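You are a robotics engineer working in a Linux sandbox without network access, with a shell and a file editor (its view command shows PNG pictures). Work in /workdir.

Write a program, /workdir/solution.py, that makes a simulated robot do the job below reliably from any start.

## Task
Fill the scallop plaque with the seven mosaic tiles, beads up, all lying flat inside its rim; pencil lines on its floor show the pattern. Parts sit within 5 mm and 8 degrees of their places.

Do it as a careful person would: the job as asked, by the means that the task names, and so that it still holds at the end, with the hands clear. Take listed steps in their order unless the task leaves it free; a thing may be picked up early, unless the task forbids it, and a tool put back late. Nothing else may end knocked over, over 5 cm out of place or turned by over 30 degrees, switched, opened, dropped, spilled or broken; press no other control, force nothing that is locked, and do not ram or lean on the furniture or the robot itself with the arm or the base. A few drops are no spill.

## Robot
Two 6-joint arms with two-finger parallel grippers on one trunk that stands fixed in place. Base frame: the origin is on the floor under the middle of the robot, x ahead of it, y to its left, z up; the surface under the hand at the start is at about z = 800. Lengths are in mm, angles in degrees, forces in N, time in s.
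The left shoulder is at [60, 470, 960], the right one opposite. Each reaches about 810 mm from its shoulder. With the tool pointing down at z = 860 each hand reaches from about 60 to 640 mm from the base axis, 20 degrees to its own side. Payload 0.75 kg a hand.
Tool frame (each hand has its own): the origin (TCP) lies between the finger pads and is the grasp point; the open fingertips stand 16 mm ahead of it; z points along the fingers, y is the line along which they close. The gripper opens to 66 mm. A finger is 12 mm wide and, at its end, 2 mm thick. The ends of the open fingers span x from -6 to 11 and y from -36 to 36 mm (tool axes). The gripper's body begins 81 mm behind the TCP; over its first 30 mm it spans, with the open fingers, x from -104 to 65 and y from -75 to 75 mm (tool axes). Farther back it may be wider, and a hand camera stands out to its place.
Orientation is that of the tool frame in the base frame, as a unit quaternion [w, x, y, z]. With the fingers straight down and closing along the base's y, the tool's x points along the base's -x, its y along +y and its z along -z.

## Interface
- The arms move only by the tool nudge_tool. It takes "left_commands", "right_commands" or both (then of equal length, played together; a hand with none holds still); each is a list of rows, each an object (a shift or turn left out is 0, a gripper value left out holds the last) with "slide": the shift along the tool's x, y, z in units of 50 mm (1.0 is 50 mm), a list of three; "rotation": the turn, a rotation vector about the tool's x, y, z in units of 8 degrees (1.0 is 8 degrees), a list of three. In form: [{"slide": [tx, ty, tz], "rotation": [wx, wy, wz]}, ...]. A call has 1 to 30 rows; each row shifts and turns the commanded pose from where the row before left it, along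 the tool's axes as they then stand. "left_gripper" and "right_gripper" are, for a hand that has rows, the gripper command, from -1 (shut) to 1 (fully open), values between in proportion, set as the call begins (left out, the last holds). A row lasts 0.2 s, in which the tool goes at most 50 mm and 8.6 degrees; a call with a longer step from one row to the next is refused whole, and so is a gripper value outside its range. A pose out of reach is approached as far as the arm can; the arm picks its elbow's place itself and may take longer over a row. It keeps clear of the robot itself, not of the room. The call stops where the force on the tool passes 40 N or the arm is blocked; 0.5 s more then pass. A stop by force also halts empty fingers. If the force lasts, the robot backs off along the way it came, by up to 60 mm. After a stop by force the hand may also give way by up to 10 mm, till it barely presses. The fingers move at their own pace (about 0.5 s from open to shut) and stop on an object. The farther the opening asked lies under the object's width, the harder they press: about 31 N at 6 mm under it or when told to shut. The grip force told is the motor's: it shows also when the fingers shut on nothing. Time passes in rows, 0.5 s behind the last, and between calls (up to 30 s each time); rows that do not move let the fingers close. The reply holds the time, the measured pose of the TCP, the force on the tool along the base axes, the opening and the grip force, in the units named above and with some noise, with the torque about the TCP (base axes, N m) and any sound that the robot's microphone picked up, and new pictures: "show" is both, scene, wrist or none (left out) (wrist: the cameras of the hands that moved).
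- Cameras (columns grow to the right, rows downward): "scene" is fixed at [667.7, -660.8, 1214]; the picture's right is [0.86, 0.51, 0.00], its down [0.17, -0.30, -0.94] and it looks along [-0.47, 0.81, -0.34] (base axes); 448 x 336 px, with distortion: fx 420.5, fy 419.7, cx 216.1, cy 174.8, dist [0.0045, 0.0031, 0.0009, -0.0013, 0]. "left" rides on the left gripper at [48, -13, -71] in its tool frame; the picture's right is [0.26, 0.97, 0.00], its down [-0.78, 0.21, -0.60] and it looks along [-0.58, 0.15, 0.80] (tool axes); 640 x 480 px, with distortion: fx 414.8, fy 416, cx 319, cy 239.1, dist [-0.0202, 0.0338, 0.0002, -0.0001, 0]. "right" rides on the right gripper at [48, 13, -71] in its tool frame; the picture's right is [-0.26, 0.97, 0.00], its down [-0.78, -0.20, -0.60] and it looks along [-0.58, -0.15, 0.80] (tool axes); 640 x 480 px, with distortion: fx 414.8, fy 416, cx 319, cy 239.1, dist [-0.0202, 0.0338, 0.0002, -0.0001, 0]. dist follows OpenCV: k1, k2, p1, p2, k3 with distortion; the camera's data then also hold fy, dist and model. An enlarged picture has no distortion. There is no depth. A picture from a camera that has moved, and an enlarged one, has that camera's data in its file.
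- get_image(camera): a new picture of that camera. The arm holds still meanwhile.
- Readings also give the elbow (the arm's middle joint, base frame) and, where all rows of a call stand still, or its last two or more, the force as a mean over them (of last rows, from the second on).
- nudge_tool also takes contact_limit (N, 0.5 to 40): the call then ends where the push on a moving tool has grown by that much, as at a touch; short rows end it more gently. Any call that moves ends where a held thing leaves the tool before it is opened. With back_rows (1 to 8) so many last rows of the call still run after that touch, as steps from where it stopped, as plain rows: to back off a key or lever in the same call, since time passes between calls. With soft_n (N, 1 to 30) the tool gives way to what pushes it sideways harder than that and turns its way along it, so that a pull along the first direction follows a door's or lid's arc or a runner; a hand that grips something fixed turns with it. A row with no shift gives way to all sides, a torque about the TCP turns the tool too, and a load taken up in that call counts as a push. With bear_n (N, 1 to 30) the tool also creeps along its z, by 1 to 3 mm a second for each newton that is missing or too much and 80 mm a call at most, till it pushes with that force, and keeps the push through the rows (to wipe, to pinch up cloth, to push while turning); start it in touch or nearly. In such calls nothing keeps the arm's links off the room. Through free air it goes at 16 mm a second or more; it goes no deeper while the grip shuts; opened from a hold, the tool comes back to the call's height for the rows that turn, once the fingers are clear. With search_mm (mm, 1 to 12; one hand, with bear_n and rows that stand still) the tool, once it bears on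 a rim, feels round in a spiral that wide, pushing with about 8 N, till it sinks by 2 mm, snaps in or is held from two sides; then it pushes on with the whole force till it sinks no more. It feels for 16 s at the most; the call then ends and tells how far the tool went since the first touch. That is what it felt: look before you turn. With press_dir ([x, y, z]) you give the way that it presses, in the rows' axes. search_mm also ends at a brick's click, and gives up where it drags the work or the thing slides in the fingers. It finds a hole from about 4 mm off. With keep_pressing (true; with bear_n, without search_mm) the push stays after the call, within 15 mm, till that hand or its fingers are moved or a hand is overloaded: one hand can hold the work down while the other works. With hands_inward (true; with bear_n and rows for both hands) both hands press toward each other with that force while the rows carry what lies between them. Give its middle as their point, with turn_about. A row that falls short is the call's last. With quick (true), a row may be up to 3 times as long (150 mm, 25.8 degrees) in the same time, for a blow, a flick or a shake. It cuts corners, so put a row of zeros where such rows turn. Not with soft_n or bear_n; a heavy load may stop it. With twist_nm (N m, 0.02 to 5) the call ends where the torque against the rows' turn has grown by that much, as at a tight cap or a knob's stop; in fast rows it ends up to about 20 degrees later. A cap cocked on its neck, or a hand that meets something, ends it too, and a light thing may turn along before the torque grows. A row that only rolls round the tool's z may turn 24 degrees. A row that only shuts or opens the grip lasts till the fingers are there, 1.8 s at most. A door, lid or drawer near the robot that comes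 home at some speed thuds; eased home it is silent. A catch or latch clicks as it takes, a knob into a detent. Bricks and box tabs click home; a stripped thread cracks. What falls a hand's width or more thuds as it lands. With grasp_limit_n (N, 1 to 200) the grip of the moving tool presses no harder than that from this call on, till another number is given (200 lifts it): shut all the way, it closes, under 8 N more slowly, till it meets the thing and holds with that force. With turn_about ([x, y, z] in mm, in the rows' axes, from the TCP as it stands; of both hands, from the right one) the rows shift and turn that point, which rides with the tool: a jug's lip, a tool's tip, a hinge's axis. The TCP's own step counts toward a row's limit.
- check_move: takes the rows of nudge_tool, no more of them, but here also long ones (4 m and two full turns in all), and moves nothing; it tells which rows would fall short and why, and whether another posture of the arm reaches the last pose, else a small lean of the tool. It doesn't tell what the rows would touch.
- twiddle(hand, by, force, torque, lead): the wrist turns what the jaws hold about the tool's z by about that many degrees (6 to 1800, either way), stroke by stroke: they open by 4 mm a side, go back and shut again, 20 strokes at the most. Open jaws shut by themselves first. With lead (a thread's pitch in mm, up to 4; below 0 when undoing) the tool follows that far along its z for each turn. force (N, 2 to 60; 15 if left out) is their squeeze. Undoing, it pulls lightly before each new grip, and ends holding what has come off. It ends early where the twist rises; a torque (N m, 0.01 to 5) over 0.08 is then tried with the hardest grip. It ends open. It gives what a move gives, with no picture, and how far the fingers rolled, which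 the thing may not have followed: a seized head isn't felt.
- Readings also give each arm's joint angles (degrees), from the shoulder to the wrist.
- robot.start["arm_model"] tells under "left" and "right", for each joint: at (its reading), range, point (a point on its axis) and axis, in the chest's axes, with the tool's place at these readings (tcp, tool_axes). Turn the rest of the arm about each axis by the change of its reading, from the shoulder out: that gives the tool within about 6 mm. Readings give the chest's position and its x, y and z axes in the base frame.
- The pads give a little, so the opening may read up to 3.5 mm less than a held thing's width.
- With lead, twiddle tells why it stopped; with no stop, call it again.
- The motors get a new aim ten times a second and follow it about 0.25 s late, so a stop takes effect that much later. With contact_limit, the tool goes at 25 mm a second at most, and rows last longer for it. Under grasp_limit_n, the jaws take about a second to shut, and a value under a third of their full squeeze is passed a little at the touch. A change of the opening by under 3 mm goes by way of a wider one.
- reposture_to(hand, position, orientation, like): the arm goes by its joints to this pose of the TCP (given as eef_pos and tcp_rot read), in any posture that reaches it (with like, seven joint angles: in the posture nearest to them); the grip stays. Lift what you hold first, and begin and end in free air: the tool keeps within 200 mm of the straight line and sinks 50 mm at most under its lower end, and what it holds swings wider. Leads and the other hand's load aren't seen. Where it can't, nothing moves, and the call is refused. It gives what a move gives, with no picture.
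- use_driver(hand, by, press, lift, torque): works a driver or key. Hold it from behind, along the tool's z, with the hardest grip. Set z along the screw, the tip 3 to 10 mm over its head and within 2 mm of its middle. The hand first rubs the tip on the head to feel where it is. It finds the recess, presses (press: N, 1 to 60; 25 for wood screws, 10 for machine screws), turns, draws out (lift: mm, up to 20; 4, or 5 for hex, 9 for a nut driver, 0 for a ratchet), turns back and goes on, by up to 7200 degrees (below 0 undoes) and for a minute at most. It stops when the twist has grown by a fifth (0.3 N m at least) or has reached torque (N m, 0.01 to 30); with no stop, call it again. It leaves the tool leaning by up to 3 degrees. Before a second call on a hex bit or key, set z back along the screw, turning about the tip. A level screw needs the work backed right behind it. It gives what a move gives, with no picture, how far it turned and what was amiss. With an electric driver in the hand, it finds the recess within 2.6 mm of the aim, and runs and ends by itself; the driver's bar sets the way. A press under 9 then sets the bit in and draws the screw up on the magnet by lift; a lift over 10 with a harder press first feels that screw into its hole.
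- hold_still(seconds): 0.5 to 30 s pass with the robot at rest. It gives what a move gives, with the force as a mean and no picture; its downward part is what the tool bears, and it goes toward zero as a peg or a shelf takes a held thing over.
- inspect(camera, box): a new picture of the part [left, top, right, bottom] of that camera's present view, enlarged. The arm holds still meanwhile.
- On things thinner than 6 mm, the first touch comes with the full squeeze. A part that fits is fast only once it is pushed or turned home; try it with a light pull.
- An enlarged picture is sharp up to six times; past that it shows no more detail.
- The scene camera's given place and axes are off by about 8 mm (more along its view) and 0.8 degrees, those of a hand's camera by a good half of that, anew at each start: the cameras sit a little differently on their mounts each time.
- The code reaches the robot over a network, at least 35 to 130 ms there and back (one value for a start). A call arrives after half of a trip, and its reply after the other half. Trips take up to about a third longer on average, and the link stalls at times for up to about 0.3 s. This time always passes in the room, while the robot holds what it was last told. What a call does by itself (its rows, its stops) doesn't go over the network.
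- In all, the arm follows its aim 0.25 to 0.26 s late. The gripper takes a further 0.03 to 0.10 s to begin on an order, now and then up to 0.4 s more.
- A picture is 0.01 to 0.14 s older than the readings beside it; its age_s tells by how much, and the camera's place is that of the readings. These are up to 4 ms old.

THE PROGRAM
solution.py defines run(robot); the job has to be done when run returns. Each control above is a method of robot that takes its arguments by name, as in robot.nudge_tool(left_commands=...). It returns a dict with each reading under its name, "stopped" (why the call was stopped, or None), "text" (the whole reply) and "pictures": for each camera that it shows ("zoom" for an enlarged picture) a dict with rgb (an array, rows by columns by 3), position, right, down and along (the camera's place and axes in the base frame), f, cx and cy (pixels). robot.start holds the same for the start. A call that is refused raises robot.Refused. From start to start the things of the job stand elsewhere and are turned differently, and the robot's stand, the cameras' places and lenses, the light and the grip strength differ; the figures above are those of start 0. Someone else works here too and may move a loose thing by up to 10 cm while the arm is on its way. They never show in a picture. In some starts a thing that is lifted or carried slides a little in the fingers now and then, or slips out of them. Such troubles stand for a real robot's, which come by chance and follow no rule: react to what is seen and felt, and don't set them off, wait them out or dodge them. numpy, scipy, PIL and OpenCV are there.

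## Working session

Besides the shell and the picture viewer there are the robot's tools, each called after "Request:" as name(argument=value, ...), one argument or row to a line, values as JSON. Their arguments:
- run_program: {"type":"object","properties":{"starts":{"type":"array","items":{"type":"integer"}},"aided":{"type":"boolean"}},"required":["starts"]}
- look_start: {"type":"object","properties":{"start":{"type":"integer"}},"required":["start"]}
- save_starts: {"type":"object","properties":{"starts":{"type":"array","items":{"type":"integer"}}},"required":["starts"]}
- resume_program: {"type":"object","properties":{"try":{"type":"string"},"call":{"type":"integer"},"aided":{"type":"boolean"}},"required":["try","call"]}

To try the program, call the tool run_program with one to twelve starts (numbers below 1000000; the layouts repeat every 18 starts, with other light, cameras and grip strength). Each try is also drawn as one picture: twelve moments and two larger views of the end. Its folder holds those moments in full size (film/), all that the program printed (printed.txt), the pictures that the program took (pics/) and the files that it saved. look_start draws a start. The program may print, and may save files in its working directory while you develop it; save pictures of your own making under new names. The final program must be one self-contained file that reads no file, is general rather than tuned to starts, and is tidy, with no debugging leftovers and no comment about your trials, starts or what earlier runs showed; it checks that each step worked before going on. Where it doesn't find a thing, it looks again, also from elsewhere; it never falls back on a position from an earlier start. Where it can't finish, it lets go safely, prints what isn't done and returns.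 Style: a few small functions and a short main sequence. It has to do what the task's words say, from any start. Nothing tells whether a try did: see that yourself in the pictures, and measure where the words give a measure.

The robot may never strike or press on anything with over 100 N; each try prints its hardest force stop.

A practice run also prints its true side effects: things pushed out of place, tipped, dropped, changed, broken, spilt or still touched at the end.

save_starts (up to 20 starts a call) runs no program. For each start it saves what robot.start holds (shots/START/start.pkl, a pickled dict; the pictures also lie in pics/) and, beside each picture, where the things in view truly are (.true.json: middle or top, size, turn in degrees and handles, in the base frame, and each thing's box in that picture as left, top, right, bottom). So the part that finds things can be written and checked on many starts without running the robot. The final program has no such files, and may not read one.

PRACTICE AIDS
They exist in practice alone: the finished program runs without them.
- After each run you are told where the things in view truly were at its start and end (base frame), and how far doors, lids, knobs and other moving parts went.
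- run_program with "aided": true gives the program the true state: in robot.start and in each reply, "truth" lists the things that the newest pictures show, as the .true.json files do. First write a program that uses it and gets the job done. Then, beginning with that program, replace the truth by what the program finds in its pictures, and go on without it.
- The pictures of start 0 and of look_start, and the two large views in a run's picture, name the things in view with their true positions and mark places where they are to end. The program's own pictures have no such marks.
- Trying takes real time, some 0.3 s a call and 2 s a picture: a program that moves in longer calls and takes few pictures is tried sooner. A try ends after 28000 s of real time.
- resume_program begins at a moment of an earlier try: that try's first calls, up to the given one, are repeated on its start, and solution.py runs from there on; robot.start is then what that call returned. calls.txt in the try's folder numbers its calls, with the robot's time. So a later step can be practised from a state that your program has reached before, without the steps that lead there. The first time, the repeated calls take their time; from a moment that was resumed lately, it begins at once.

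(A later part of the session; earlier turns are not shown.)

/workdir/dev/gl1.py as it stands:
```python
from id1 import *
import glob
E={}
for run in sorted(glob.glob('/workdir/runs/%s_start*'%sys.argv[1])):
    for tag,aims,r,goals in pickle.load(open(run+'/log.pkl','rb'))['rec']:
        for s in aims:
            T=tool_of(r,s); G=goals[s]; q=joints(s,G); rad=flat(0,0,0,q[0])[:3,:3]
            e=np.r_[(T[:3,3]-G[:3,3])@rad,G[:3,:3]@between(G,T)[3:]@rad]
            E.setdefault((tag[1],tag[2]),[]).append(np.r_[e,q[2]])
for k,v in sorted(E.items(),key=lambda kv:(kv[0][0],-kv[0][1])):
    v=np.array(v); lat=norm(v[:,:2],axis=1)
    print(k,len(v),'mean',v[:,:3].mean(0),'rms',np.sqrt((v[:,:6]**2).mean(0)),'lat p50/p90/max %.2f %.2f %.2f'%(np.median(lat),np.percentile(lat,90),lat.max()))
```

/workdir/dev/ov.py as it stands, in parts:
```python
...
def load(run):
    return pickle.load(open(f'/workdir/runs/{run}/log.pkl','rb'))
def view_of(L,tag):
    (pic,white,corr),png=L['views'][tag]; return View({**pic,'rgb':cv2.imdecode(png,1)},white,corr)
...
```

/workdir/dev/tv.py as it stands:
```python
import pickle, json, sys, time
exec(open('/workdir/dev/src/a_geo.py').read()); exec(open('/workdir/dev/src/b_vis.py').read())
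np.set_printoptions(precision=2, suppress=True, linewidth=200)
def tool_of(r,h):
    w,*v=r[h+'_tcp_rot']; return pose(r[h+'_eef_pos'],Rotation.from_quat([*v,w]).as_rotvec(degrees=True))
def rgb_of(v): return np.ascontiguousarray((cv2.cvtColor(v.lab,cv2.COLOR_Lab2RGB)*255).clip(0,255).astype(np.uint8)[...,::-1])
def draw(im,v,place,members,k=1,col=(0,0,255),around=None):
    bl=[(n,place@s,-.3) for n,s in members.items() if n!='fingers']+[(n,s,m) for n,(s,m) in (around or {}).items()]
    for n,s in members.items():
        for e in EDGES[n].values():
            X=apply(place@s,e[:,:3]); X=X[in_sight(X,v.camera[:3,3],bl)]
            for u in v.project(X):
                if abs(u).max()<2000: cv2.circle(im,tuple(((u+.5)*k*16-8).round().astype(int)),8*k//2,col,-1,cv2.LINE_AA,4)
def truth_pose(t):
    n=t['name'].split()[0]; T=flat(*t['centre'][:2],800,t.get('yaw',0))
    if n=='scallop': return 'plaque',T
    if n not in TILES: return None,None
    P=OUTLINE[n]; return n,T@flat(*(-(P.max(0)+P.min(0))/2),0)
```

Request:
run_program(
  starts=[0,9,3],
)

```text
start 0: the program ran to its end; ended at 342 s after 255 calls; force stops 0; side effects: none; picture: runs/012_start0/film.png
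truly, at the start (base frame, mm): scallop plaque middle [423.0, 157.0, 811.0], turned 7.0 degrees; yellow mosaic tile middle [404.0, 8.0, 812.0], turned 39.0 degrees; teal mosaic tile middle [312.0, -146.0, 812.0], turned -21.0 degrees; pink mosaic tile middle [536.0, 437.0, 812.0], turned 65.0 degrees; blue mosaic tile middle [412.0, 355.0, 812.0], turned -22.0 degrees; purple mosaic tile middle [444.0, -137.0, 812.0], turned -1.0 degrees; green mosaic tile middle [313.0, 304.0, 812.0], turned 2.0 degrees; orange mosaic tile middle [389.0, 439.0, 812.0], turned 1.0 degrees; cream chipboard tag middle [655.0, 300.0, 801.0], turned -94.0 degrees; dark tag with a powdered star middle [655.0, 395.0, 801.0], turned -81.0 degrees
truly, at the end (base frame, mm): scallop plaque middle [423.0, 157.0, 811.0], turned 7.0 degrees; pink mosaic tile middle [536.0, 437.0, 812.0], turned 65.0 degrees; blue mosaic tile middle [412.0, 355.0, 812.0], turned -22.0 degrees; purple mosaic tile middle [444.0, -137.0, 812.0], turned -1.0 degrees; green mosaic tile middle [385.0, 293.0, 812.0], turned 1.0 degrees; orange mosaic tile middle [389.0, 439.0, 812.0], turned 1.0 degrees; white bowl of pearls middle [660.0, -454.0, 828.0], turned -90.0 degrees; silver filigree bead middle [684.0, -441.0, 832.0], turned 87.0 degrees; silver filigree bead middle [682.0, -462.0, 827.0], turned 103.0 degrees; silver filigree bead middle [671.0, -478.0, 830.0], turned -168.0 degrees; pearl middle [695.0, -457.0, 827.0], turned 148.0 degrees; bottle of craft glue middle [626.0, -536.0, 887.0], turned -70.0 degrees; pearl middle [688.0, -472.0, 825.0], turned 126.0 degrees; dark tag with a powdered star middle [655.0, 395.0, 801.0], turned -81.0 degrees; cream chipboard tag middle [655.0, 300.0, 801.0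], turned -94.0 degrees; upturned gold tin lid middle [751.0, -425.0, 811.0], turned -90.0 degrees
truly, parts that move: switch of the heat tool slides from 0 (shut) to 10 (open) mm: 0 at the start, 0 to 0 on the way, 0 at the end
calls 255 robot s 342.1 real s 313 cpu 2

start 9: the program ran to its end; ended at 321 s after 255 calls; force stops 0; side effects: none; picture: runs/012_start9/film.png
truly, at the start (base frame, mm): scallop plaque middle [317.0, 143.0, 811.0], turned -80.0 degrees; yellow mosaic tile middle [409.0, -68.0, 812.0], turned 124.0 degrees; teal mosaic tile middle [351.0, -162.0, 812.0], turned 101.0 degrees; pink mosaic tile middle [243.0, 331.0, 812.0], turned -121.0 degrees; blue mosaic tile middle [472.0, 119.0, 812.0], turned 99.0 degrees; purple mosaic tile middle [268.0, -18.0, 812.0], turned 65.0 degrees; green mosaic tile middle [352.0, 392.0, 812.0], turned 74.0 degrees; orange mosaic tile middle [466.0, 245.0, 812.0], turned 9.0 degrees; printed sheet of ice creams middle [662.0, -33.0, 801.0], its own corners [[613.0, 9.0, 800.0], [611.0, -71.0, 800.0], [711.0, -74.0, 800.0], [713.0, 6.0, 800.0]], 100% lying open; cream chipboard tag middle [605.0, 250.0, 801.0], turned -94.0 degrees; pale pink flower middle [698.0, -215.0, 827.0], turned -90.0 degrees; periwinkle daisy middle [743.0, -100.0, 818.0], turned -61.0 degrees; mint daisy middle [746.0, -72.0, 813.0], turned -61.0 degrees
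truly, at the end (base frame, mm): scallop plaque middle [317.0, 143.0, 811.0], turned -80.0 degrees; yellow mosaic tile middle [409.0, -68.0, 812.0], turned 124.0 degrees; teal mosaic tile middle [351.0, -162.0, 812.0], turned 101.0 degrees; pink mosaic tile middle [243.0, 331.0, 812.0], turned -121.0 degrees; blue mosaic tile middle [472.0, 119.0, 812.0], turned 99.0 degrees; purple mosaic tile middle [268.0, -18.0, 812.0], turned 65.0 degrees; green mosaic tile middle [352.0, 392.0, 812.0], turned 74.0 degrees; orange mosaic tile middle [466.0, 245.0, 812.0], turned 9.0 degrees; glue cap middle [510.0, -500.0, 813.0], turned -90.0 degrees; dark tag with a powdered star middle [605.0, 345.0, 801.0], turned -81.0 degrees; cream chipboard tag middle [605.0, 250.0, 801.0], turned -94.0 degrees; glass craft mat middle [730.0, -379.0, 802.0], turned -91.0 degrees; collage panel middle [765.0, -274.0, 826.0], turned -90.0 degrees; wide flat brush middle [553.0, -698.0, 804.0], turned -9.0 degrees; printed sheet of ice creams middle [662.0, -33.0, 801.0], its own corners [[613.0, 9.0, 800.0], [611.0, -71.0, 800.0], [711.0, -74.0, 800.0], [713.0, 6.0, 800.0]], 100% lying open
truly, parts that move: switch of the heat tool slides from 0 (shut) to 10 (open) mm: 0 at the start, 0 to 0 on the way, 0 at the end
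calls 255 robot s 321.3 real s 283 cpu 2

start 3: the program ran to its end; ended at 338 s after 255 calls; force stops 0; side effects: none; picture: runs/012_start3/film.png
truly, at the start (base frame, mm): scallop plaque middle [473.0, 83.0, 811.0], turned -91.0 degrees; yellow mosaic tile middle [420.0, -61.0, 812.0], turned 11.0 degrees; teal mosaic tile middle [426.0, -262.0, 812.0], turned 147.0 degrees; pink mosaic tile middle [558.0, 252.0, 812.0], turned -74.0 degrees; blue mosaic tile middle [595.0, 41.0, 812.0], turned -92.0 degrees; purple mosaic tile middle [534.0, -234.0, 812.0], turned 137.0 degrees; green mosaic tile middle [415.0, 255.0, 812.0], turned 176.0 degrees; orange mosaic tile middle [548.0, 339.0, 812.0], turned 114.0 degrees; cream chipboard tag middle [755.0, 200.0, 801.0], turned -94.0 degrees; dark tag with a powdered star middle [755.0, 295.0, 801.0], turned -81.0 degrees
truly, at the end (base frame, mm): scallop plaque middle [473.0, 83.0, 811.0], turned -91.0 degrees; yellow mosaic tile middle [420.0, -61.0, 812.0], turned 11.0 degrees; teal mosaic tile middle [426.0, -262.0, 812.0], turned 147.0 degrees; pink mosaic tile middle [558.0, 252.0, 812.0], turned -74.0 degrees; blue mosaic tile middle [595.0, 41.0, 812.0], turned -92.0 degrees; purple mosaic tile middle [534.0, -234.0, 812.0], turned 137.0 degrees; green mosaic tile middle [415.0, 255.0, 812.0], turned 176.0 degrees; orange mosaic tile middle [548.0, 339.0, 812.0], turned 114.0 degrees; dark tag with a powdered star middle [755.0, 295.0, 801.0], turned -81.0 degrees; cream chipboard tag middle [755.0, 200.0, 801.0], turned -94.0 degrees; printed sheet of ice creams middle [812.0, -83.0, 801.0], its own corners [[763.0, -41.0, 800.0], [761.0, -121.0, 800.0], [861.0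, -124.0, 800.0], [863.0, -44.0, 800.0]], 100% lying open; collage panel middle [915.0, -324.0, 826.0], turned -90.0 degrees; glass craft mat middle [880.0, -429.0, 802.0], turned -91.0 degrees
calls 255 robot s 337.8 real s 293 cpu 2
```

```bash
cd /workdir/dev; python3 gl1.py 012
```

```text
(0, 62) 42 mean [-0.04 -0.11 -0.44] rms [1.23 0.95 1.77 0.27 0.31 0.19] lat p50/p90/max 1.35 2.30 3.25
(0, 40) 42 mean [2.12 0.17 8.5 ] rms [3.12 1.05 9.97 0.16 1.31 0.26] lat p50/p90/max 2.52 5.29 6.56
(0, 30) 42 mean [0.07 0.03 0.67] rms [0.98 1.26 4.34 0.14 0.55 0.22] lat p50/p90/max 1.36 2.29 3.33
(0, 23) 42 mean [-0.02 -0.22  0.07] rms [0.88 0.88 2.82 0.14 0.4  0.18] lat p50/p90/max 0.84 1.65 3.76
(0, 17) 42 mean [ 0.08  0.06 -0.27] rms [0.59 0.63 1.05 0.14 0.21 0.19] lat p50/p90/max 0.80 1.31 1.58
(0, 12.5) 42 mean [-0.03  0.09  0.02] rms [0.61 0.68 0.79 0.15 0.21 0.19] lat p50/p90/max 0.71 1.40 1.95
(0, 9) 42 mean [-0.05  0.25  0.  ] rms [0.6  0.78 0.99 0.14 0.19 0.21] lat p50/p90/max 0.71 1.49 2.64
(0, 5.5) 42 mean [-0.03  0.1   0.08] rms [0.58 0.72 0.95 0.15 0.17 0.2 ] lat p50/p90/max 0.76 1.49 2.03
(0, 2) 42 mean [-0.03 -0.12  0.52] rms [0.72 0.65 1.84 0.15 0.25 0.21] lat p50/p90/max 0.65 1.62 2.46
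(1, 62) 42 mean [ 0.05  0.13 -2.17] rms [0.92 0.77 4.48 0.17 0.57 0.25] lat p50/p90/max 0.98 1.80 2.28
(1, 40) 42 mean [-0.04  0.    1.36] rms [0.92 0.73 3.27 0.17 0.48 0.19] lat p50/p90/max 1.03 1.70 2.86
(1, 30) 42 mean [ 0.24 -0.18  0.65] rms [0.85 0.72 2.48 0.17 0.31 0.17] lat p50/p90/max 0.84 1.77 2.38
(1, 23) 42 mean [ 0.16 -0.02  0.38] rms [0.62 0.53 1.32 0.15 0.22 0.18] lat p50/p90/max 0.62 1.27 2.02
(1, 17) 42 mean [-0.11  0.04 -0.3 ] rms [0.64 0.37 1.81 0.15 0.24 0.16] lat p50/p90/max 0.55 1.24 1.85
(1, 12.5) 42 mean [-0.08  0.   -0.12] rms [0.49 0.52 1.28 0.15 0.19 0.18] lat p50/p90/max 0.71 1.08 1.21
(1, 9) 42 mean [ 0.05 -0.15 -0.2 ] rms [0.84 0.57 1.79 0.13 0.28 0.15] lat p50/p90/max 0.67 1.50 2.88
(1, 5.5) 42 mean [-0.09  0.05 -0.28] rms [0.87 0.55 1.64 0.13 0.26 0.19] lat p50/p90/max 0.59 1.77 2.77
(1, 2) 42 mean [-0.15  0.1  -0.3 ] rms [0.84 0.55 1.79 0.18 0.24 0.17] lat p50/p90/max 0.67 1.23 4.04
(2, 62) 42 mean [-0.47 -0.01 -1.47] rms [1.18 0.69 3.39 0.14 0.49 0.23] lat p50/p90/max 1.01 2.21 3.32
(2, 40) 42 mean [-0.02 -0.    1.4 ] rms [0.97 0.77 2.61 0.14 0.44 0.19] lat p50/p90/max 1.01 1.81 2.48
(2, 30) 42 mean [ 0.09  0.17 -0.2 ] rms [0.81 0.67 3.61 0.17 0.46 0.19] lat p50/p90/max 0.80 1.49 2.92
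(2, 23) 42 mean [ 0.21  0.12 -0.09] rms [0.71 0.52 3.17 0.14 0.43 0.18] lat p50/p90/max 0.68 1.39 1.97
(2, 17) 42 mean [ 0.16  0.05 -0.03] rms [0.68 0.57 1.82 0.12 0.28 0.16] lat p50/p90/max 0.72 1.41 1.89
(2, 12.5) 42 mean [0.09 0.   0.1 ] rms [0.63 0.44 1.4  0.13 0.26 0.12] lat p50/p90/max 0.64 1.06 1.95
(2, 9) 42 mean [-0.11  0.02 -0.34] rms [0.6  0.44 1.03 0.12 0.19 0.14] lat p50/p90/max 0.61 1.10 1.71
(2, 5.5) 42 mean [ 0.1   0.02 -0.29] rms [0.63 0.44 0.95 0.12 0.19 0.14] lat p50/p90/max 0.62 1.06 2.09
(2, 2) 42 mean [-0.01 -0.01 -0.23] rms [0.51 0.53 0.98 0.13 0.19 0.15] lat p50/p90/max 0.72 1.04 1.25
(3, 62) 42 mean [-0.22 -0.11 -1.77] rms [0.79 0.53 3.36 0.14 0.53 0.2 ] lat p50/p90/max 0.70 1.35 2.06
(3, 40) 42 mean [-0.09 -0.11  0.8 ] rms [0.83 0.77 2.11 0.17 0.43 0.19] lat p50/p90/max 1.12 1.62 1.74
(3, 30) 42 mean [-0.01  0.14 -0.07] rms [0.72 0.54 2.65 0.19 0.33 0.19] lat p50/p90/max 0.69 1.17 2.76
(3, 23) 42 mean [0.04 0.03 0.08] rms [0.71 0.5  2.13 0.11 0.28 0.18] lat p50/p90/max 0.64 1.40 2.02
(3, 17) 42 mean [ 0.03 -0.04 -0.45] rms [0.57 0.41 1.66 0.13 0.25 0.17] lat p50/p90/max 0.55 1.14 1.57
(3, 12.5) 42 mean [-0.12 -0.01  0.08] rms [0.45 0.42 0.72 0.13 0.22 0.17] lat p50/p90/max 0.54 0.89 1.26
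(3, 9) 42 mean [0.06 0.06 0.31] rms [0.54 0.41 1.2  0.15 0.22 0.19] lat p50/p90/max 0.54 0.92 1.77
(3, 5.5) 42 mean [ 0.02 -0.02  0.05] rms [0.51 0.46 0.87 0.15 0.23 0.19] lat p50/p90/max 0.56 1.07 1.43
(3, 2) 42 mean [ 0.01 -0.    0.08] rms [0.5  0.43 0.97 0.15 0.27 0.18] lat p50/p90/max 0.54 0.95 1.26
```

```bash
cd /workdir; grep -E "track|LAID|SNUG|ENTRY|SETBACK|ROUTE" runs/010_start9/trace.txt | cut -c1-170 | sed -n 14,80p; cat dev/ov.py
```

```text
[107 112]  track yellow [ 2.1  4.2  4.7 -0.2 -0.4  0.1] clear 1.8 plaque [313.8 150.  799.9  -2.    1.7 -77. ] 0.87 245
[111 114]  track yellow [-1.   3.6 15.4  0.4  0.3  0.1] clear 2.3 plaque [313.1 149.9 799.7  -2.1   1.7 -77. ] 0.88 223
[115 116]  track yellow [ 2.5  2.4 12.1 -0.3 -0.6 -0. ] clear 0.3 plaque [313.2 150.  799.8  -2.1   1.7 -77. ] 0.89 216
[119 119]  track yellow [-1.1  2.7  7.8 -0.5  0.1  0.5] clear 1.4 plaque [313.5 150.1 800.1  -2.1   1.7 -77. ] 0.88 203
[123 121]  track yellow [-1.6  2.1  8.   0.2  0.6 -0.2] clear 0.9 plaque [313.5 150.3 799.7  -2.    1.7 -77. ] 0.88 197
[125 122]  track yellow [ 4.9  3.2  4.9  0.3 -0.8 -0.5] clear -1.2 plaque [313.6 150.1 799.6  -2.    1.7 -77. ] 0.87 229
[129 125]  track yellow [-2.   3.3 13.9 -0.1  0.6  0.5] clear 1.1 plaque [313.  149.8 800.1  -2.    1.7 -77. ] 0.87 227
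[133 128]  track yellow [ 1.8  2.6 11.8  0.1 -0.6 -0. ] clear 1.0 plaque [313.3 150.1 799.9  -2.    1.7 -77. ] 0.89 215
[137 130]  track yellow [-2.2  2.8  8.1 -0.5  0.2  0.5] clear 0.6 plaque [313.7 150.  800.   -2.1   1.7 -77. ] 0.88 205
[141 133]  track yellow [ 0.5  2.9  8.7 -0.1  0.3 -0.1] clear 2.2 plaque [313.4 150.  799.9  -2.    1.7 -77. ] 0.89 205
[143 134]  track yellow [ 5.   4.2  3.5  0.2 -0.8 -0.1] clear -0.4 plaque [313.5 150.2 799.8  -2.    1.7 -76.9] 0.85 250
[147 136]  track yellow [-3.3  2.4 12.1  0.1  1.1  0.5] clear -0.5 plaque [313.2 150.1 800.   -2.    1.7 -77.2] 0.89 221
[151 139]  track yellow [ 2.6  4.2 11.4  0.1 -0.8  0.3] clear 1.4 plaque [313.2 150.1 800.1  -2.1   1.7 -77.2] 0.88 227
[155 141]  track yellow [-0.7  2.  11.1 -0.2  0.1 -0.2] clear 1.5 plaque [313.  150.1 799.8  -2.    1.7 -77.2] 0.88 217
[159 144]  track yellow [-0.8  2.2  7.7 -0.4  0.2  0. ] clear 1.6 plaque [313.5 150.2 799.9  -2.    1.7 -77.1] 0.87 204
[161 145]  track yellow [ 1.5  4.1  1.5 -0.2 -0.4  0.3] clear 2.3 plaque [313.6 150.4 800.   -2.    1.7 -77.1] 0.88 224
[161 145] SNUG yellow [ 0.2 -0.8  0. ]
[165 147]  track yellow [ 0.9  0.8 -0.4 -0.2 -0.1 -0.3] clear 0.4 plaque [313.7 150.9 799.9  -2.    1.7 -77.1] 0.86 182
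[169 150]  track yellow [ 0.1 -1.1 -0.2 -0.   0.1  0.3] clear -0.4 plaque [313.3 151.1 799.7  -2.    1.8 -77.4] 0.84 187
[176 156] LAID yellow [-1.5  1.2  0.5] 0.1;
[176 156] ROUTE teal [ 348.7 -157.1  800.     0.     0.   102.9] 50 cost 9.0 right 300 -9 [390.  10. 800.   0.   0. 120.]
[207 190] ROUTE teal [392.   11.8 801.8  -0.3  -0.8 120.1] 50 cost 4.4 left 120 0 None
[229 213] ENTRY teal [ 5.1  7.3 -6.6] clear 1.82
[232 219]  track teal [ 3.7 -4.3 53.3  0.5  0.1 -7.5] clear -5.0 plaque [313.5 146.3 801.9  -3.2   1.2 -77.8] 0.92 262
[235 221]  track teal [ 4.   6.3 28.4 -0.4  0.1 -6.6] clear 1.3 plaque [315.4 146.4 802.7  -3.1   1.3 -77.6] 0.91 237
[239 224]  track teal [ 4.4  5.9 11.6  0.1 -0.1 -6.7] clear 1.3 plaque [316.3 147.1 802.8  -3.1   1.3 -77.5] 0.89 192
[243 226]  track teal [ 3.5  6.1  8.   0.1 -0.1 -6.8] clear 1.0 plaque [316.6 147.  802.8  -3.    1.3 -77.4] 0.90 186
[247 229]  track teal [ 3.8  7.4  8.7 -0.1  0.2 -6.6] clear 0.6 plaque [316.6 147.  802.8  -3.    1.3 -77.4] 0.90 188
[251 231]  track teal [ 5.4  8.2  9.3  0.3 -0.  -6.5] clear 1.8 plaque [316.5 147.1 802.9  -3.    1.3 -77.5] 0.90 194
[253 232]  track teal [ 7.9  8.3  4.7 -0.2 -0.2 -6.7] clear 0.7 plaque [316.9 147.1 802.8  -3.    1.4 -77.5] 0.89 179
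[257 235]  track teal [ 4.3  8.7 15.8  0.5 -0.1 -6.7] clear 0.5 plaque [316.2 146.8 802.8  -3.    1.4 -77.4] 0.90 220
[261 237]  track teal [ 2.7  5.5  8.1 -0.   0.2 -6.9] clear 0.5 plaque [316.7 147.1 802.5  -3.    1.5 -77.4] 0.90 184
[265 240]  track teal [ 4.3  7.9  8.2 -0.   0.3 -6.6] clear 0.9 plaque [316.5 147.2 802.7  -2.9   1.4 -77.4] 0.90 183
[269 242]  track teal [ 5.5  8.6  8.6  0.1  0.1 -6.6] clear 1.7 plaque [316.5 147.  802.9  -3.    1.3 -77.5] 0.90 192
[271 243]  track teal [ 9.   9.6  7.2  0.8 -0.9 -6.6] clear 0.9 plaque [316.6 147.3 802.5  -3.    1.4 -77.5] 0.90 196
[275 246]  track teal [ 1.9  6.3 11.8 -0.5  0.6 -6.6] clear -0.5 plaque [316.4 147.  802.7  -3.    1.4 -77.4] 0.90 197
[279 248]  track teal [ 8.1  9.3 12.7  0.3 -0.5 -6.4] clear 1.2 plaque [316.3 146.9 802.7  -3.    1.3 -77.5] 0.90 217
[283 251]  track teal [ 4.8  6.8  9.1  0.3 -0.4 -6.8] clear 1.7 plaque [316.7 147.3 802.7  -3.    1.3 -77.5] 0.90 188
[285 252]  track teal [ 4.7  7.1  1.6  0.2  0.2 -6.8] clear 1.6 plaque [317.2 147.4 802.5  -3.    1.3 -77.4] 0.90 163
[285 252] SNUG teal [-1. -0.  0.]
[289 255]  track teal [-1.   0.8 -0.4  0.  -0.1 -1. ] clear -0.6 plaque [317.4 148.2 802.5  -2.9   1.3 -77.2] 0.89 160
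[293 257]  track teal [-0.7 -0.3  0.3  0.1 -0.   0.1] clear -0.6 plaque [315.3 149.2 802.4  -2.8   1.3 -76.5] 0.88 143
[300 263] LAID yellow [-1.   0.7  0.9] 0.1; teal [-0.6 -0.2 -0.1] 0.1;
[300 263] ROUTE blue [455.  106.5 800.    0.    0.  100.5] 58 cost 3.3 left 315 0 None
[315 278] ENTRY blue [-3.8  5.5  0.7] clear 1.78
[318 284]  track blue [ 4.2 -5.  62.7 -1.8 -7.3 -0.5] clear -5.8 plaque [305.8 148.3 801.6  -2.2   2.  -77.1] 0.24 424
[321 287]  track blue [-3.6  2.7 29.5 -0.8 -1.1  0.6] clear 0.1 plaque [307.3 148.9 802.   -1.7   2.  -77. ] 0.74 321
[325 290]  track blue [-0.8  5.3 14.   0.  -1.3  0.6] clear -0.8 plaque [308.  149.1 802.   -1.7   2.1 -76.9] 0.75 288
[329 292]  track blue [-4.3  4.7  7.2 -0.5  0.2  0.9] clear 0.8 plaque [308.5 149.4 802.5  -1.3   2.1 -77.2] 0.71 266
[333 295]  track blue [-3.4  4.4  7.2 -0.3  0.1  0.5] clear 1.3 plaque [308.4 149.8 802.7  -1.    2.1 -77.2] 0.72 263
[337 297]  track blue [-4.   5.2  7.1 -0.3  0.1  0.8] clear 1.4 plaque [308.6 149.7 802.8  -0.9   2.2 -77.2] 0.72 261
[339 298]  track blue [-3.4  5.5  6.2  0.1 -0.5  0.8] clear 1.4 plaque [308.5 149.6 802.8  -0.9   2.3 -77.2] 0.71 262
[343 301]  track blue [-5.2  5.4 13.3 -0.   0.9  0.8] clear 0.6 plaque [308.1 149.5 802.6  -0.9   2.2 -77.1] 0.72 294
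[347 304]  track blue [-3.2  4.5  8.4 -0.1 -0.2  0.7] clear 1.5 plaque [308.6 149.7 802.9  -0.8   2.3 -77.1] 0.70 267
[351 306]  track blue [-4.8  5.1 10.4  0.2 -0.4  1.1] clear 0.7 plaque [308.6 149.8 802.8  -1.3   2.3 -77.4] 0.63 278
[355 308]  track blue [-3.2  6.2 10.8 -0.4  0.6  0.7] clear 1.0 plaque [308.2 149.6 802.8  -1.1   2.2 -77.3] 0.71 277
[357 310]  track blue [-0.6  5.9  5.   0.2 -0.6  1.5] clear -1.3 plaque [308.7 149.6 802.9  -1.    2.5 -77.2] 0.68 276
[361 312]  track blue [-5.5  5.4  7.5 -0.4  2.   1.2] clear 0.3 plaque [307.  151.3 802.3  -1.5   2.3 -77.9] 0.66 282
[365 315]  track blue [-4.7  3.8  9.  -0.7  0.   0.6] clear -0.1 plaque [306.8 151.5 802.4  -1.1   2.1 -77.8] 0.71 271
[369 317]  track blue [-3.7  6.4 10.9 -0.  -0.1  1. ] clear 1.3 plaque [306.6 151.1 802.7  -1.1   2.2 -77.8] 0.71 279
[373 320]  track blue [-1.7  5.3 11.2 -0.1 -0.4  0.4] clear 0.0 plaque [306.6 151.7 802.8  -0.9   2.1 -77.8] 0.71 282
[375 321]  track blue [-0.4  5.3  6.2  0.1 -1.2  0.9] clear -1.1 plaque [306.9 151.6 803.   -0.8   2.3 -77.9] 0.68 271
[379 324]  track blue [-5.2  4.6 12.3 -0.   0.7  0.8] clear 0.1 plaque [305.8 152.  802.1  -1.3   2.2 -78.2] 0.60 299
[383 326]  track blue [-2.8  4.2  9.3 -0.6  0.3  0.8] clear 1.5 plaque [305.9 152.1 802.7  -1.1   2.1 -78.2] 0.70 272
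[387 328]  track blue [-5.4  5.8  5.7 -0.1  0.2  0.8] clear 0.7 plaque [306.4 152.4 802.8  -1.    2.3 -78.2] 0.69 264
[391 331]  track blue [-4.8  4.5  9.   0.   0.7  0.6] clear 0.3 plaque [306.2 152.  802.2  -1.4   2.2 -78.3] 0.62 276
[393 332]  track blue [ 0.4  4.2  7.2 -0.3 -1.2  0.8] clear -1.4 plaque [305.8 152.2 802.7  -1.    2.4 -78.3] 0.66 274
from tv import *
def load(run):
    return pickle.load(open(f'/workdir/runs/{run}/log.pkl','rb'))
def view_of(L,tag):
    (pic,white,corr),png=L['views'][tag]; return View({**pic,'rgb':cv2.imdecode(png,1)},white,corr)
def overlay(L,n,k=1,plain=False):
    tag=[t for t in L['views'] if t[0]==n][0]; v=view_of(L,tag); im=cv2.resize(rgb_of(v),None,fx=k,fy=k,interpolation=cv2.INTER_CUBIC); best={}
    for t,fn,guess,members,slack,reach,around,r in L['fits']:
        key=tuple(members)
        if t==tag and (key not in best or r[1]*r[2]**.5>best[key][0][1]*best[key][0][2]**.5): best[key]=(r,members,around)
    y=0
    for key,(r,members,around) in best.items():
        if not plain: draw(im,v,r[0],members,k,(0,0,255) if 'plaque' in key else (0,255,0),around)
        y+=16; cv2.putText(im,f'{n} {key[0]} {r[1]:.2f} {r[2]}',(4,im.shape[0]-y),0,.5,(0,255,255),1)
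    return im
if __name__=='__main__':
    L=load(sys.argv[1]); cols=int(sys.argv[2]); k=2 if 'x2' in sys.argv else 1
    ims=[overlay(L,int(n),k,'plain' in sys.argv) for n in sys.argv[3:] if n.isdigit()]
    if 'top' in sys.argv: ims=[im[:300*k] for im in ims]
    while len(ims)%cols: ims.append(ims[0]*0)
    cv2.imwrite('v.png',np.vstack([np.hstack(ims[i:i+cols]) for i in range(0,len(ims),cols)]))
```

```bash
cd /workdir/dev; python3 ov.py 010_start9 2 169 176 337 300
```

```text
(no output)
```

View /workdir/dev/v.png

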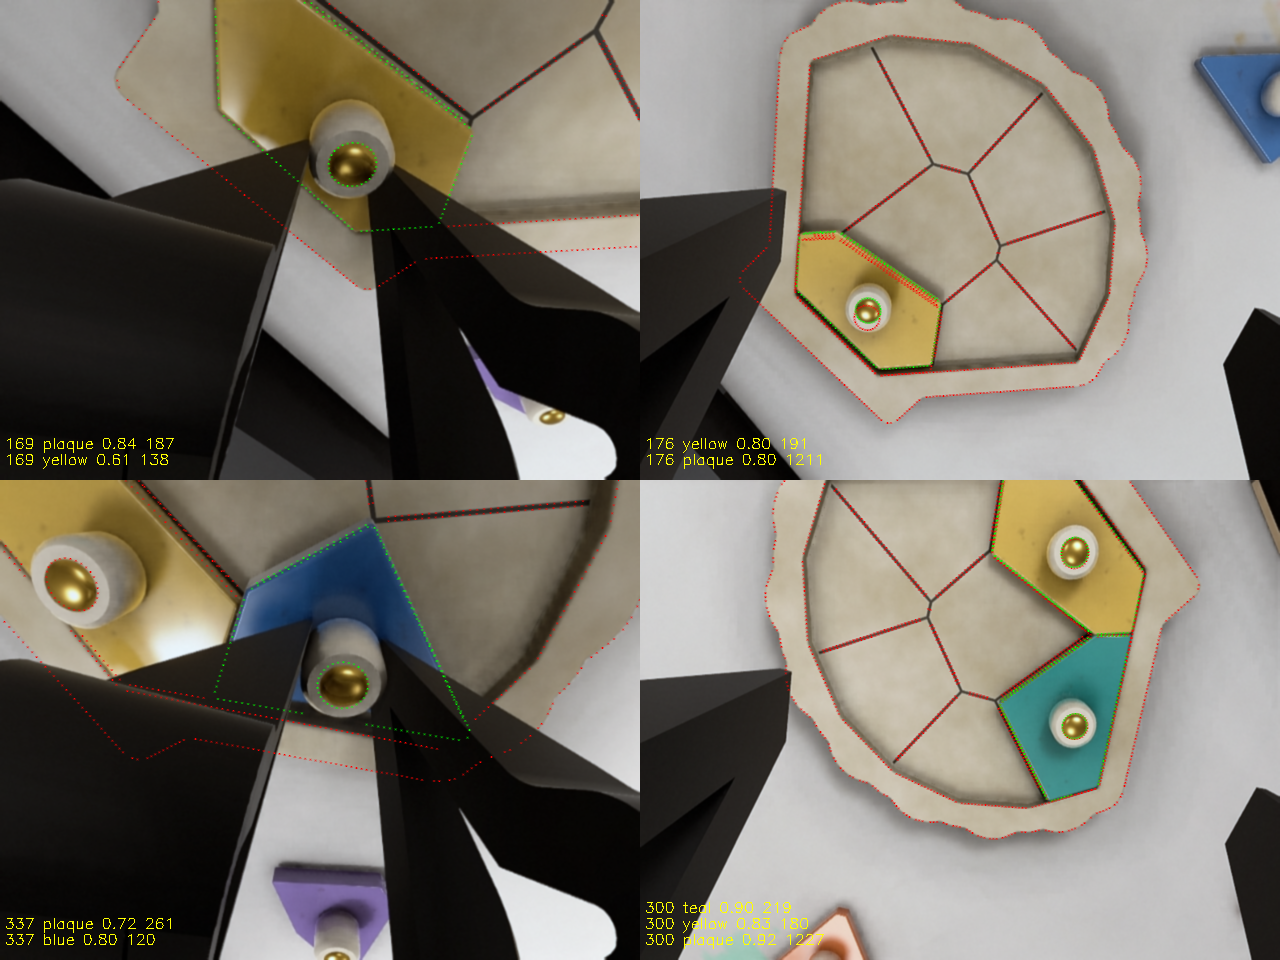

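```bash
cd /workdir/dev; python3 ov.py 010_start9 1 337 x2; sed -n '/^\[16[1-9] /p;/^\[17[0-6] /p' ../runs/010_start9/trace.txt | cut -c1-200
```

```text
[161 145]  hold yellow bead [ 9.1  0.4 13.2] axis [-0.1  0. ] yaw 59.0 0.59 139
[161 145]  track yellow [ 1.5  4.1  1.5 -0.2 -0.4  0.3] clear 2.3 plaque [313.6 150.4 800.   -2.    1.7 -77.1] 0.88 224
[161 145] SNUG yellow [ 0.2 -0.8  0. ]
[162 146]    step l [262.3 132.8 848.1] err [ 3.4 -0.1 -0.6] [-0.1 -0.3  0.5] lead [-0.31, -0.46, 0.38, -0.03, -0.02, 0.19] F [3.2, -3.4, 5.2] 16.6
[163 147]    step l [262.3 132.8 848.1] err [ 3.2  0.  -0.7] [-0.1 -0.3  0.3] lead [-0.58, -0.66, 0.56, -0.32, 0.24, 0.42] F [6.4, -6.3, 8.2] 16.6
[164 147]    step l [262.3 132.8 848.1] err [ 2.6  0.4 -0.7] [-0.2 -0.4 -0.4] lead [-0.82, -0.71, 0.48, -0.59, 0.7, -0.11] F [7.0, -4.5, 6.2] 16.6
[165 147]  hold yellow bead [ 9.1  0.4 13.3] axis [0.2 0.2] yaw 59.0 0.62 140
[165 147]  track yellow [ 0.9  0.8 -0.4 -0.2 -0.1 -0.3] clear 0.4 plaque [313.7 150.9 799.9  -2.    1.7 -77.1] 0.86 182
[166 148]    step l [262.3 133.2 847.9] err [ 0.6 -0.1 -0.7] [ 0.  -0.1  0.2] lead [-0.83, -0.89, 0.63, -0.48, 0.59, 0.11] F [10.5, -7.7, 5.6] 16.6
[167 149]    step l [262.3 133.2 847.9] err [ 0.5  0.1 -0.7] [ 0.  -0.1  0.4] lead [-0.86, -1.0, 0.62, -0.54, 0.71, 0.46] F [11.7, -9.6, 4.8] 16.6
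[168 150]    step l [262.3 133.2 847.9] err [-0.5  0.5 -0.7] [ 0.2  0.1 -0.1] lead [-0.84, -1.1, 0.62, -0.53, 0.58, 0.42] F [9.3, -6.1, 1.8] 16.6
[169 150]  hold yellow bead [ 9.2  0.4 13.1] axis [0.2 0.1] yaw 59.1 0.61 138
[169 150]  track yellow [ 0.1 -1.1 -0.2 -0.   0.1  0.3] clear -0.4 plaque [313.3 151.1 799.7  -2.    1.8 -77.4] 0.84 187
[171 153]    step l [254.6 134.2 877.2] err [ -4.2   5.3 -11.5] [ 1.4  1.2 -0.3] lead [-0.12, -2.16, -0.91, 0.08, 0.75, -0.34] F [0.1, 1.7, -5.7] 31.5
[172 153]    step l [254.6 134.2 877.2] err [-1.6  1.3  0.5] [0.2 0.3 0.2] lead [-0.1, -2.01, -1.04, 0.27, 0.35, -0.15] F [0.3, 1.8, -4.9] 31.5
[173 154]    step l [253.  135.5 917.7] err [ 0.6 -1.9 -0.8] [-0.1  0.1  0. ] lead [-0.1, -2.35, -0.73, 0.41, 0.47, -0.21] F [-1.0, 0.9, -5.9] 65.9
[174 156]    step l [ 310.8  148.7 1031.5] err [-0.9  2.1  2.6] [-0.1 -0.1  0.2] lead [-0.12, -1.84, -0.93, 0.37, 0.22, -0.11] F [-0.2, 2.3, -5.7] 65.9
[176 156]  locate plaque [302.8 146.3 798.6  -3.    1.8 -78.8] 0.86
[176 156] LAID yellow [-1.5  1.2  0.5] 0.1;
[176 156] ROUTE teal [ 348.7 -157.1  800.     0.     0.   102.9] 50 cost 9.0 right 300 -9 [390.  10. 800.   0.   0. 120.]
```

View /workdir/dev/v.png

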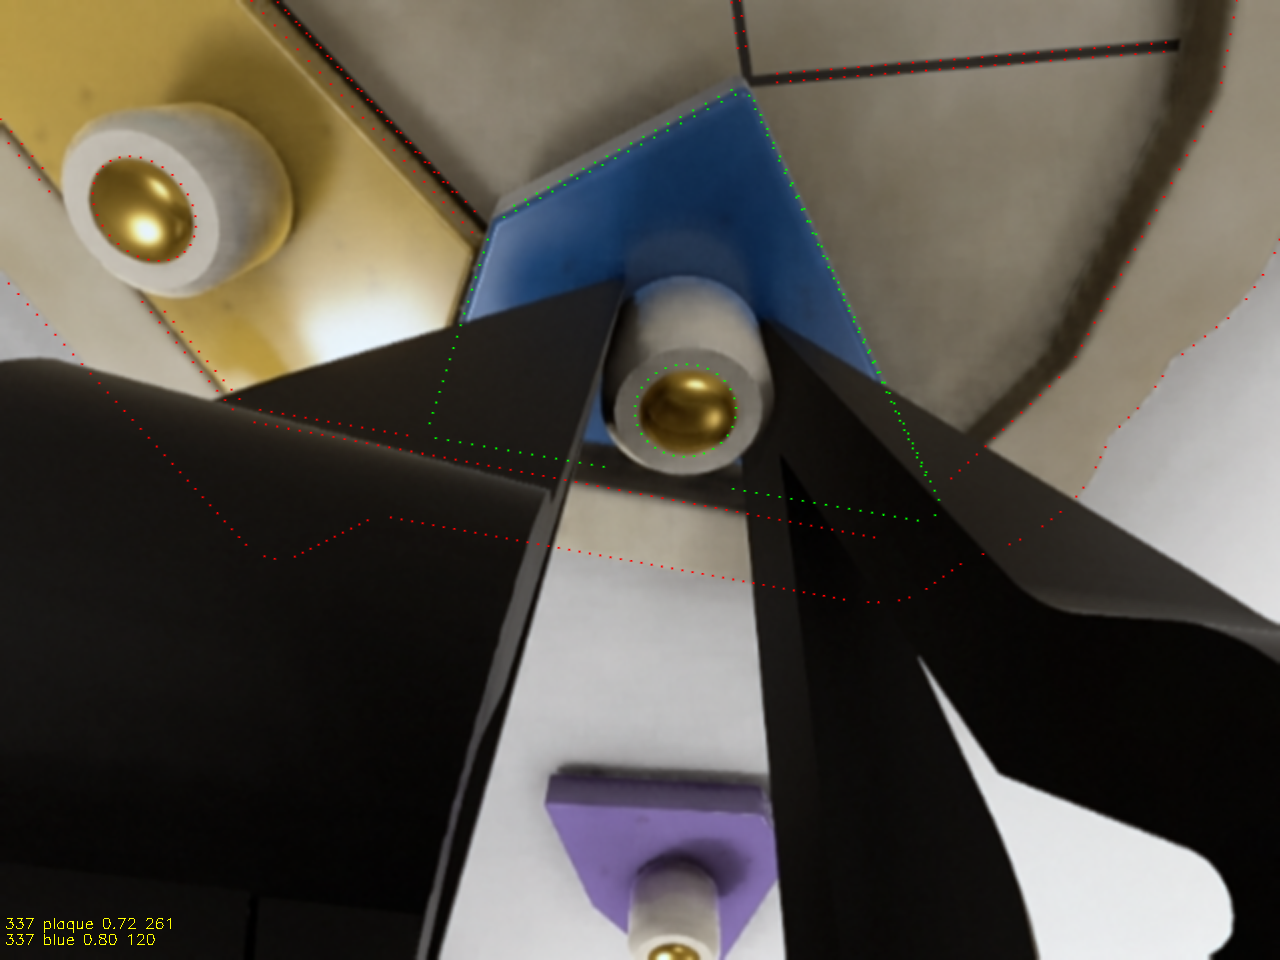

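```bash
cd /workdir/dev; sed -n '/^\[30[0-9] /p;/^\[31[0-9] /p' ../runs/010_start9/trace.txt | cut -c1-200; grep "hold blue" ../runs/010_start9/trace.txt | head -8; python3 ov.py 010_start9 2 308 311 315 321
```

```text
[300 263]  locate plaque [300.6 140.6 805.4  -3.1   1.6 -78.4] 0.92
[300 263] LAID yellow [-1.   0.7  0.9] 0.1; teal [-0.6 -0.2 -0.1] 0.1;
[300 263] ROUTE blue [455.  106.5 800.    0.    0.  100.5] 58 cost 3.3 left 315 0 None
[301 267]    step l [443.5  89.7 920.7] err [ 1.5  0.4 -1.6] [-0.1  0.5 -0.2] lead [-0.32, -0.81, -0.18, 0.1, -0.37, -0.24] F [-11.1, 11.8, -1.4] 65.5
[302 267]  locate blue [460.  113.7 798.6  -0.5   3.5 100.9] 0.92
[303 268]    step l [462.4 117.4 850.9] err [ 1.2 -6.5  6.3] [-0.4 -0.7 -0.1] lead [0.21, -0.75, 1.01, -0.27, -0.74, 0.32] F [3.1, -2.6, 3.0] 65.5
[304 269]    step l [462.4 117.4 850.9] err [-0.4  0.6 -3.5] [-0.2  0.3 -0.1] lead [0.07, -0.93, 0.64, 0.07, -0.32, -0.05] F [4.8, -3.9, 1.9] 65.5
[305 269]  locate blue [464.6 114.8 801.5  -0.1   4.1 101.7] 0.89
[306 271]    step l [467.3 118.7 847.7] err [-2.4  1.4 -2.4] [ 0.1  0.3 -0.1] lead [0.06, -0.63, -0.41, 0.09, 0.06, -0.06] F [-12.4, 9.9, -0.5] 37.6
[307 272]    step l [467.3 118.7 847.7] err [-1.6  0.9 -1.6] [0.1 0.2 0.1] lead [0.07, -0.54, -0.91, 0.16, 0.22, -0.0] F [-11.0, 8.3, 0.4] 37.6
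[308 272]    step l [467.3 118.7 831.7] err [ 0.6 -0.5  2.4] [-0.1  0.1  0.1] lead [0.01, -0.56, -0.39, 0.3, -0.33, 0.02] F [-8.3, 6.8, 1.0] 37.6
[309 273]    step l [467.3 118.7 827.7] err [ 4.5 -2.   4. ] [-0.3 -0.9  0.1] lead [-0.01, -0.6, 0.51, -0.06, -0.28, 0.24] F [3.7, -2.4, 3.6] 37.6
[310 274]    step l [467.3 118.7 827.7] err [ 0.7 -0.6 -0.7] [-0.2 -0.1 -0.2] lead [-0.06, -0.71, 0.55, 0.08, -0.02, -0.03] F [2.3, -3.3, 3.6] 37.6
[311 274]  locate blue [465.3 115.3 802.2   0.1   4.7 102. ] 0.85
[313 277]    step l [467.4 118.5 888.2] err [ -5.3   4.6 -27.8] [ 1.7  2.2 -0.1] lead [-0.07, -2.96, -0.94, 0.1, 0.74, -0.19] F [-2.6, 1.8, -5.7] 16.6
[314 278]    step l [467.4 118.5 888.2] err [-0.6  0.5  0.4] [0.2 0.4 0.4] lead [-0.11, -3.09, -0.64, 0.18, 0.17, 0.2] F [1.8, -0.9, -4.5] 16.6
[315 278]  hold blue bead [2.7 0.3 6.7] axis [-0.1 -0.1] yaw 44.8 0.81 137
[315 278] ENTRY blue [-3.8  5.5  0.7] clear 1.78
[316 283]    step l [301.7  97.1 897.7] err [ 3.2 -4.1  8.5] [-1.1 -0.8  0. ] lead [-0.07, -2.46, 0.2, -0.15, 0.09, 0.32] F [7.3, -10.0, -1.3] 16.6
[317 284]    step l [301.7  97.1 897.7] err [ 0.5 -0.5  4.5] [-0.4 -0.3 -0. ] lead [-0.07, -1.9, 0.24, -0.19, 0.05, 0.32] F [6.0, -8.0, 0.3] 16.6
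[318 284]  hold blue bead [3.3 0.  4.7] axis [ 5.2 -3.3] yaw 44.9 0.80 123
[318 284]  track blue [ 4.2 -5.  62.7 -1.8 -7.3 -0.5] clear -5.8 plaque [305.8 148.3 801.6  -2.2   2.  -77.1] 0.24 424
[319 286]    step l [308.9 103.3 868.8] err [-1.4  2.4  6.9] [-1.  -0.3 -0. ] lead [-0.22, -0.28, -1.01, 0.25, 0.63, 0.02] F [-5.7, 9.4, -1.6] 16.6
[315 278]  hold blue bead [2.7 0.3 6.7] axis [-0.1 -0.1] yaw 44.8 0.81 137
[318 284]  hold blue bead [3.3 0.  4.7] axis [ 5.2 -3.3] yaw 44.9 0.80 123
[321 287]  hold blue bead [ 3.6 -0.2  4.2] axis [ 6.1 -3.8] yaw 44.8 0.78 124
[325 290]  hold blue bead [ 3.8 -0.3  3.8] axis [ 6.8 -4.3] yaw 44.9 0.76 124
[329 292]  hold blue bead [ 3.8 -0.3  3.9] axis [ 6.9 -4.2] yaw 45.0 0.79 120
[333 295]  hold blue bead [ 3.8 -0.3  3.8] axis [ 6.9 -4.2] yaw 44.9 0.80 120
[337 297]  hold blue bead [ 3.8 -0.3  3.8] axis [ 6.9 -4.1] yaw 44.9 0.80 120
[339 298]  hold blue bead [ 3.8 -0.3  3.9] axis [ 6.9 -4.2] yaw 45.0 0.79 120Traceback (most recent call last):
  File "/workdir/dev/ov.py", line 18, in <module>
    ims=[overlay(L,int(n),k,'plain' in sys.argv) for n in sys.argv[3:] if n.isdigit()]
         ~~~~~~~^^^^^^^^^^^^^^^^^^^^^^^^^^^^^^^^
  File "/workdir/dev/ov.py", line 7, in overlay
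    tag=[t for t in L['views'] if t[0]==n][0]; v=view_of(L,tag); im=cv2.resize(rgb_of(v),None,fx=k,fy=k,interpolation=cv2.INTER_CUBIC); best={}
        ~~~~~~~~~~~~~~~~~~~~~~~~~~~~~~~~~~^^^
IndexError: list index out of range
```

```bash
cd /workdir/dev; cat > crop.py <<'EOF'
from ov import *
# crop.py run n:x0,y0 ...   (320x240 crops at 2x)
L=load(sys.argv[1]); ims=[]
for a in sys.argv[2:]:
    n,xy=a.split(':'); x,y=map(int,xy.split(',')); tag=[t for t in L['views'] if t[0]==int(n)][0]
    ims.append(cv2.resize(rgb_of(view_of(L,tag))[y:y+240,x:x+320],None,fx=2,fy=2,interpolation=cv2.INTER_CUBIC))
while len(ims)%2: ims.append(ims[0]*0)
cv2.imwrite('v.png',np.vstack([np.hstack(ims[i:i+2]) for i in range(0,len(ims),2)]))
EOF
python3 crop.py 010_start9 315:180,10 311:180,10 251:180,10 83:180,10
```

```text
(no output)
```

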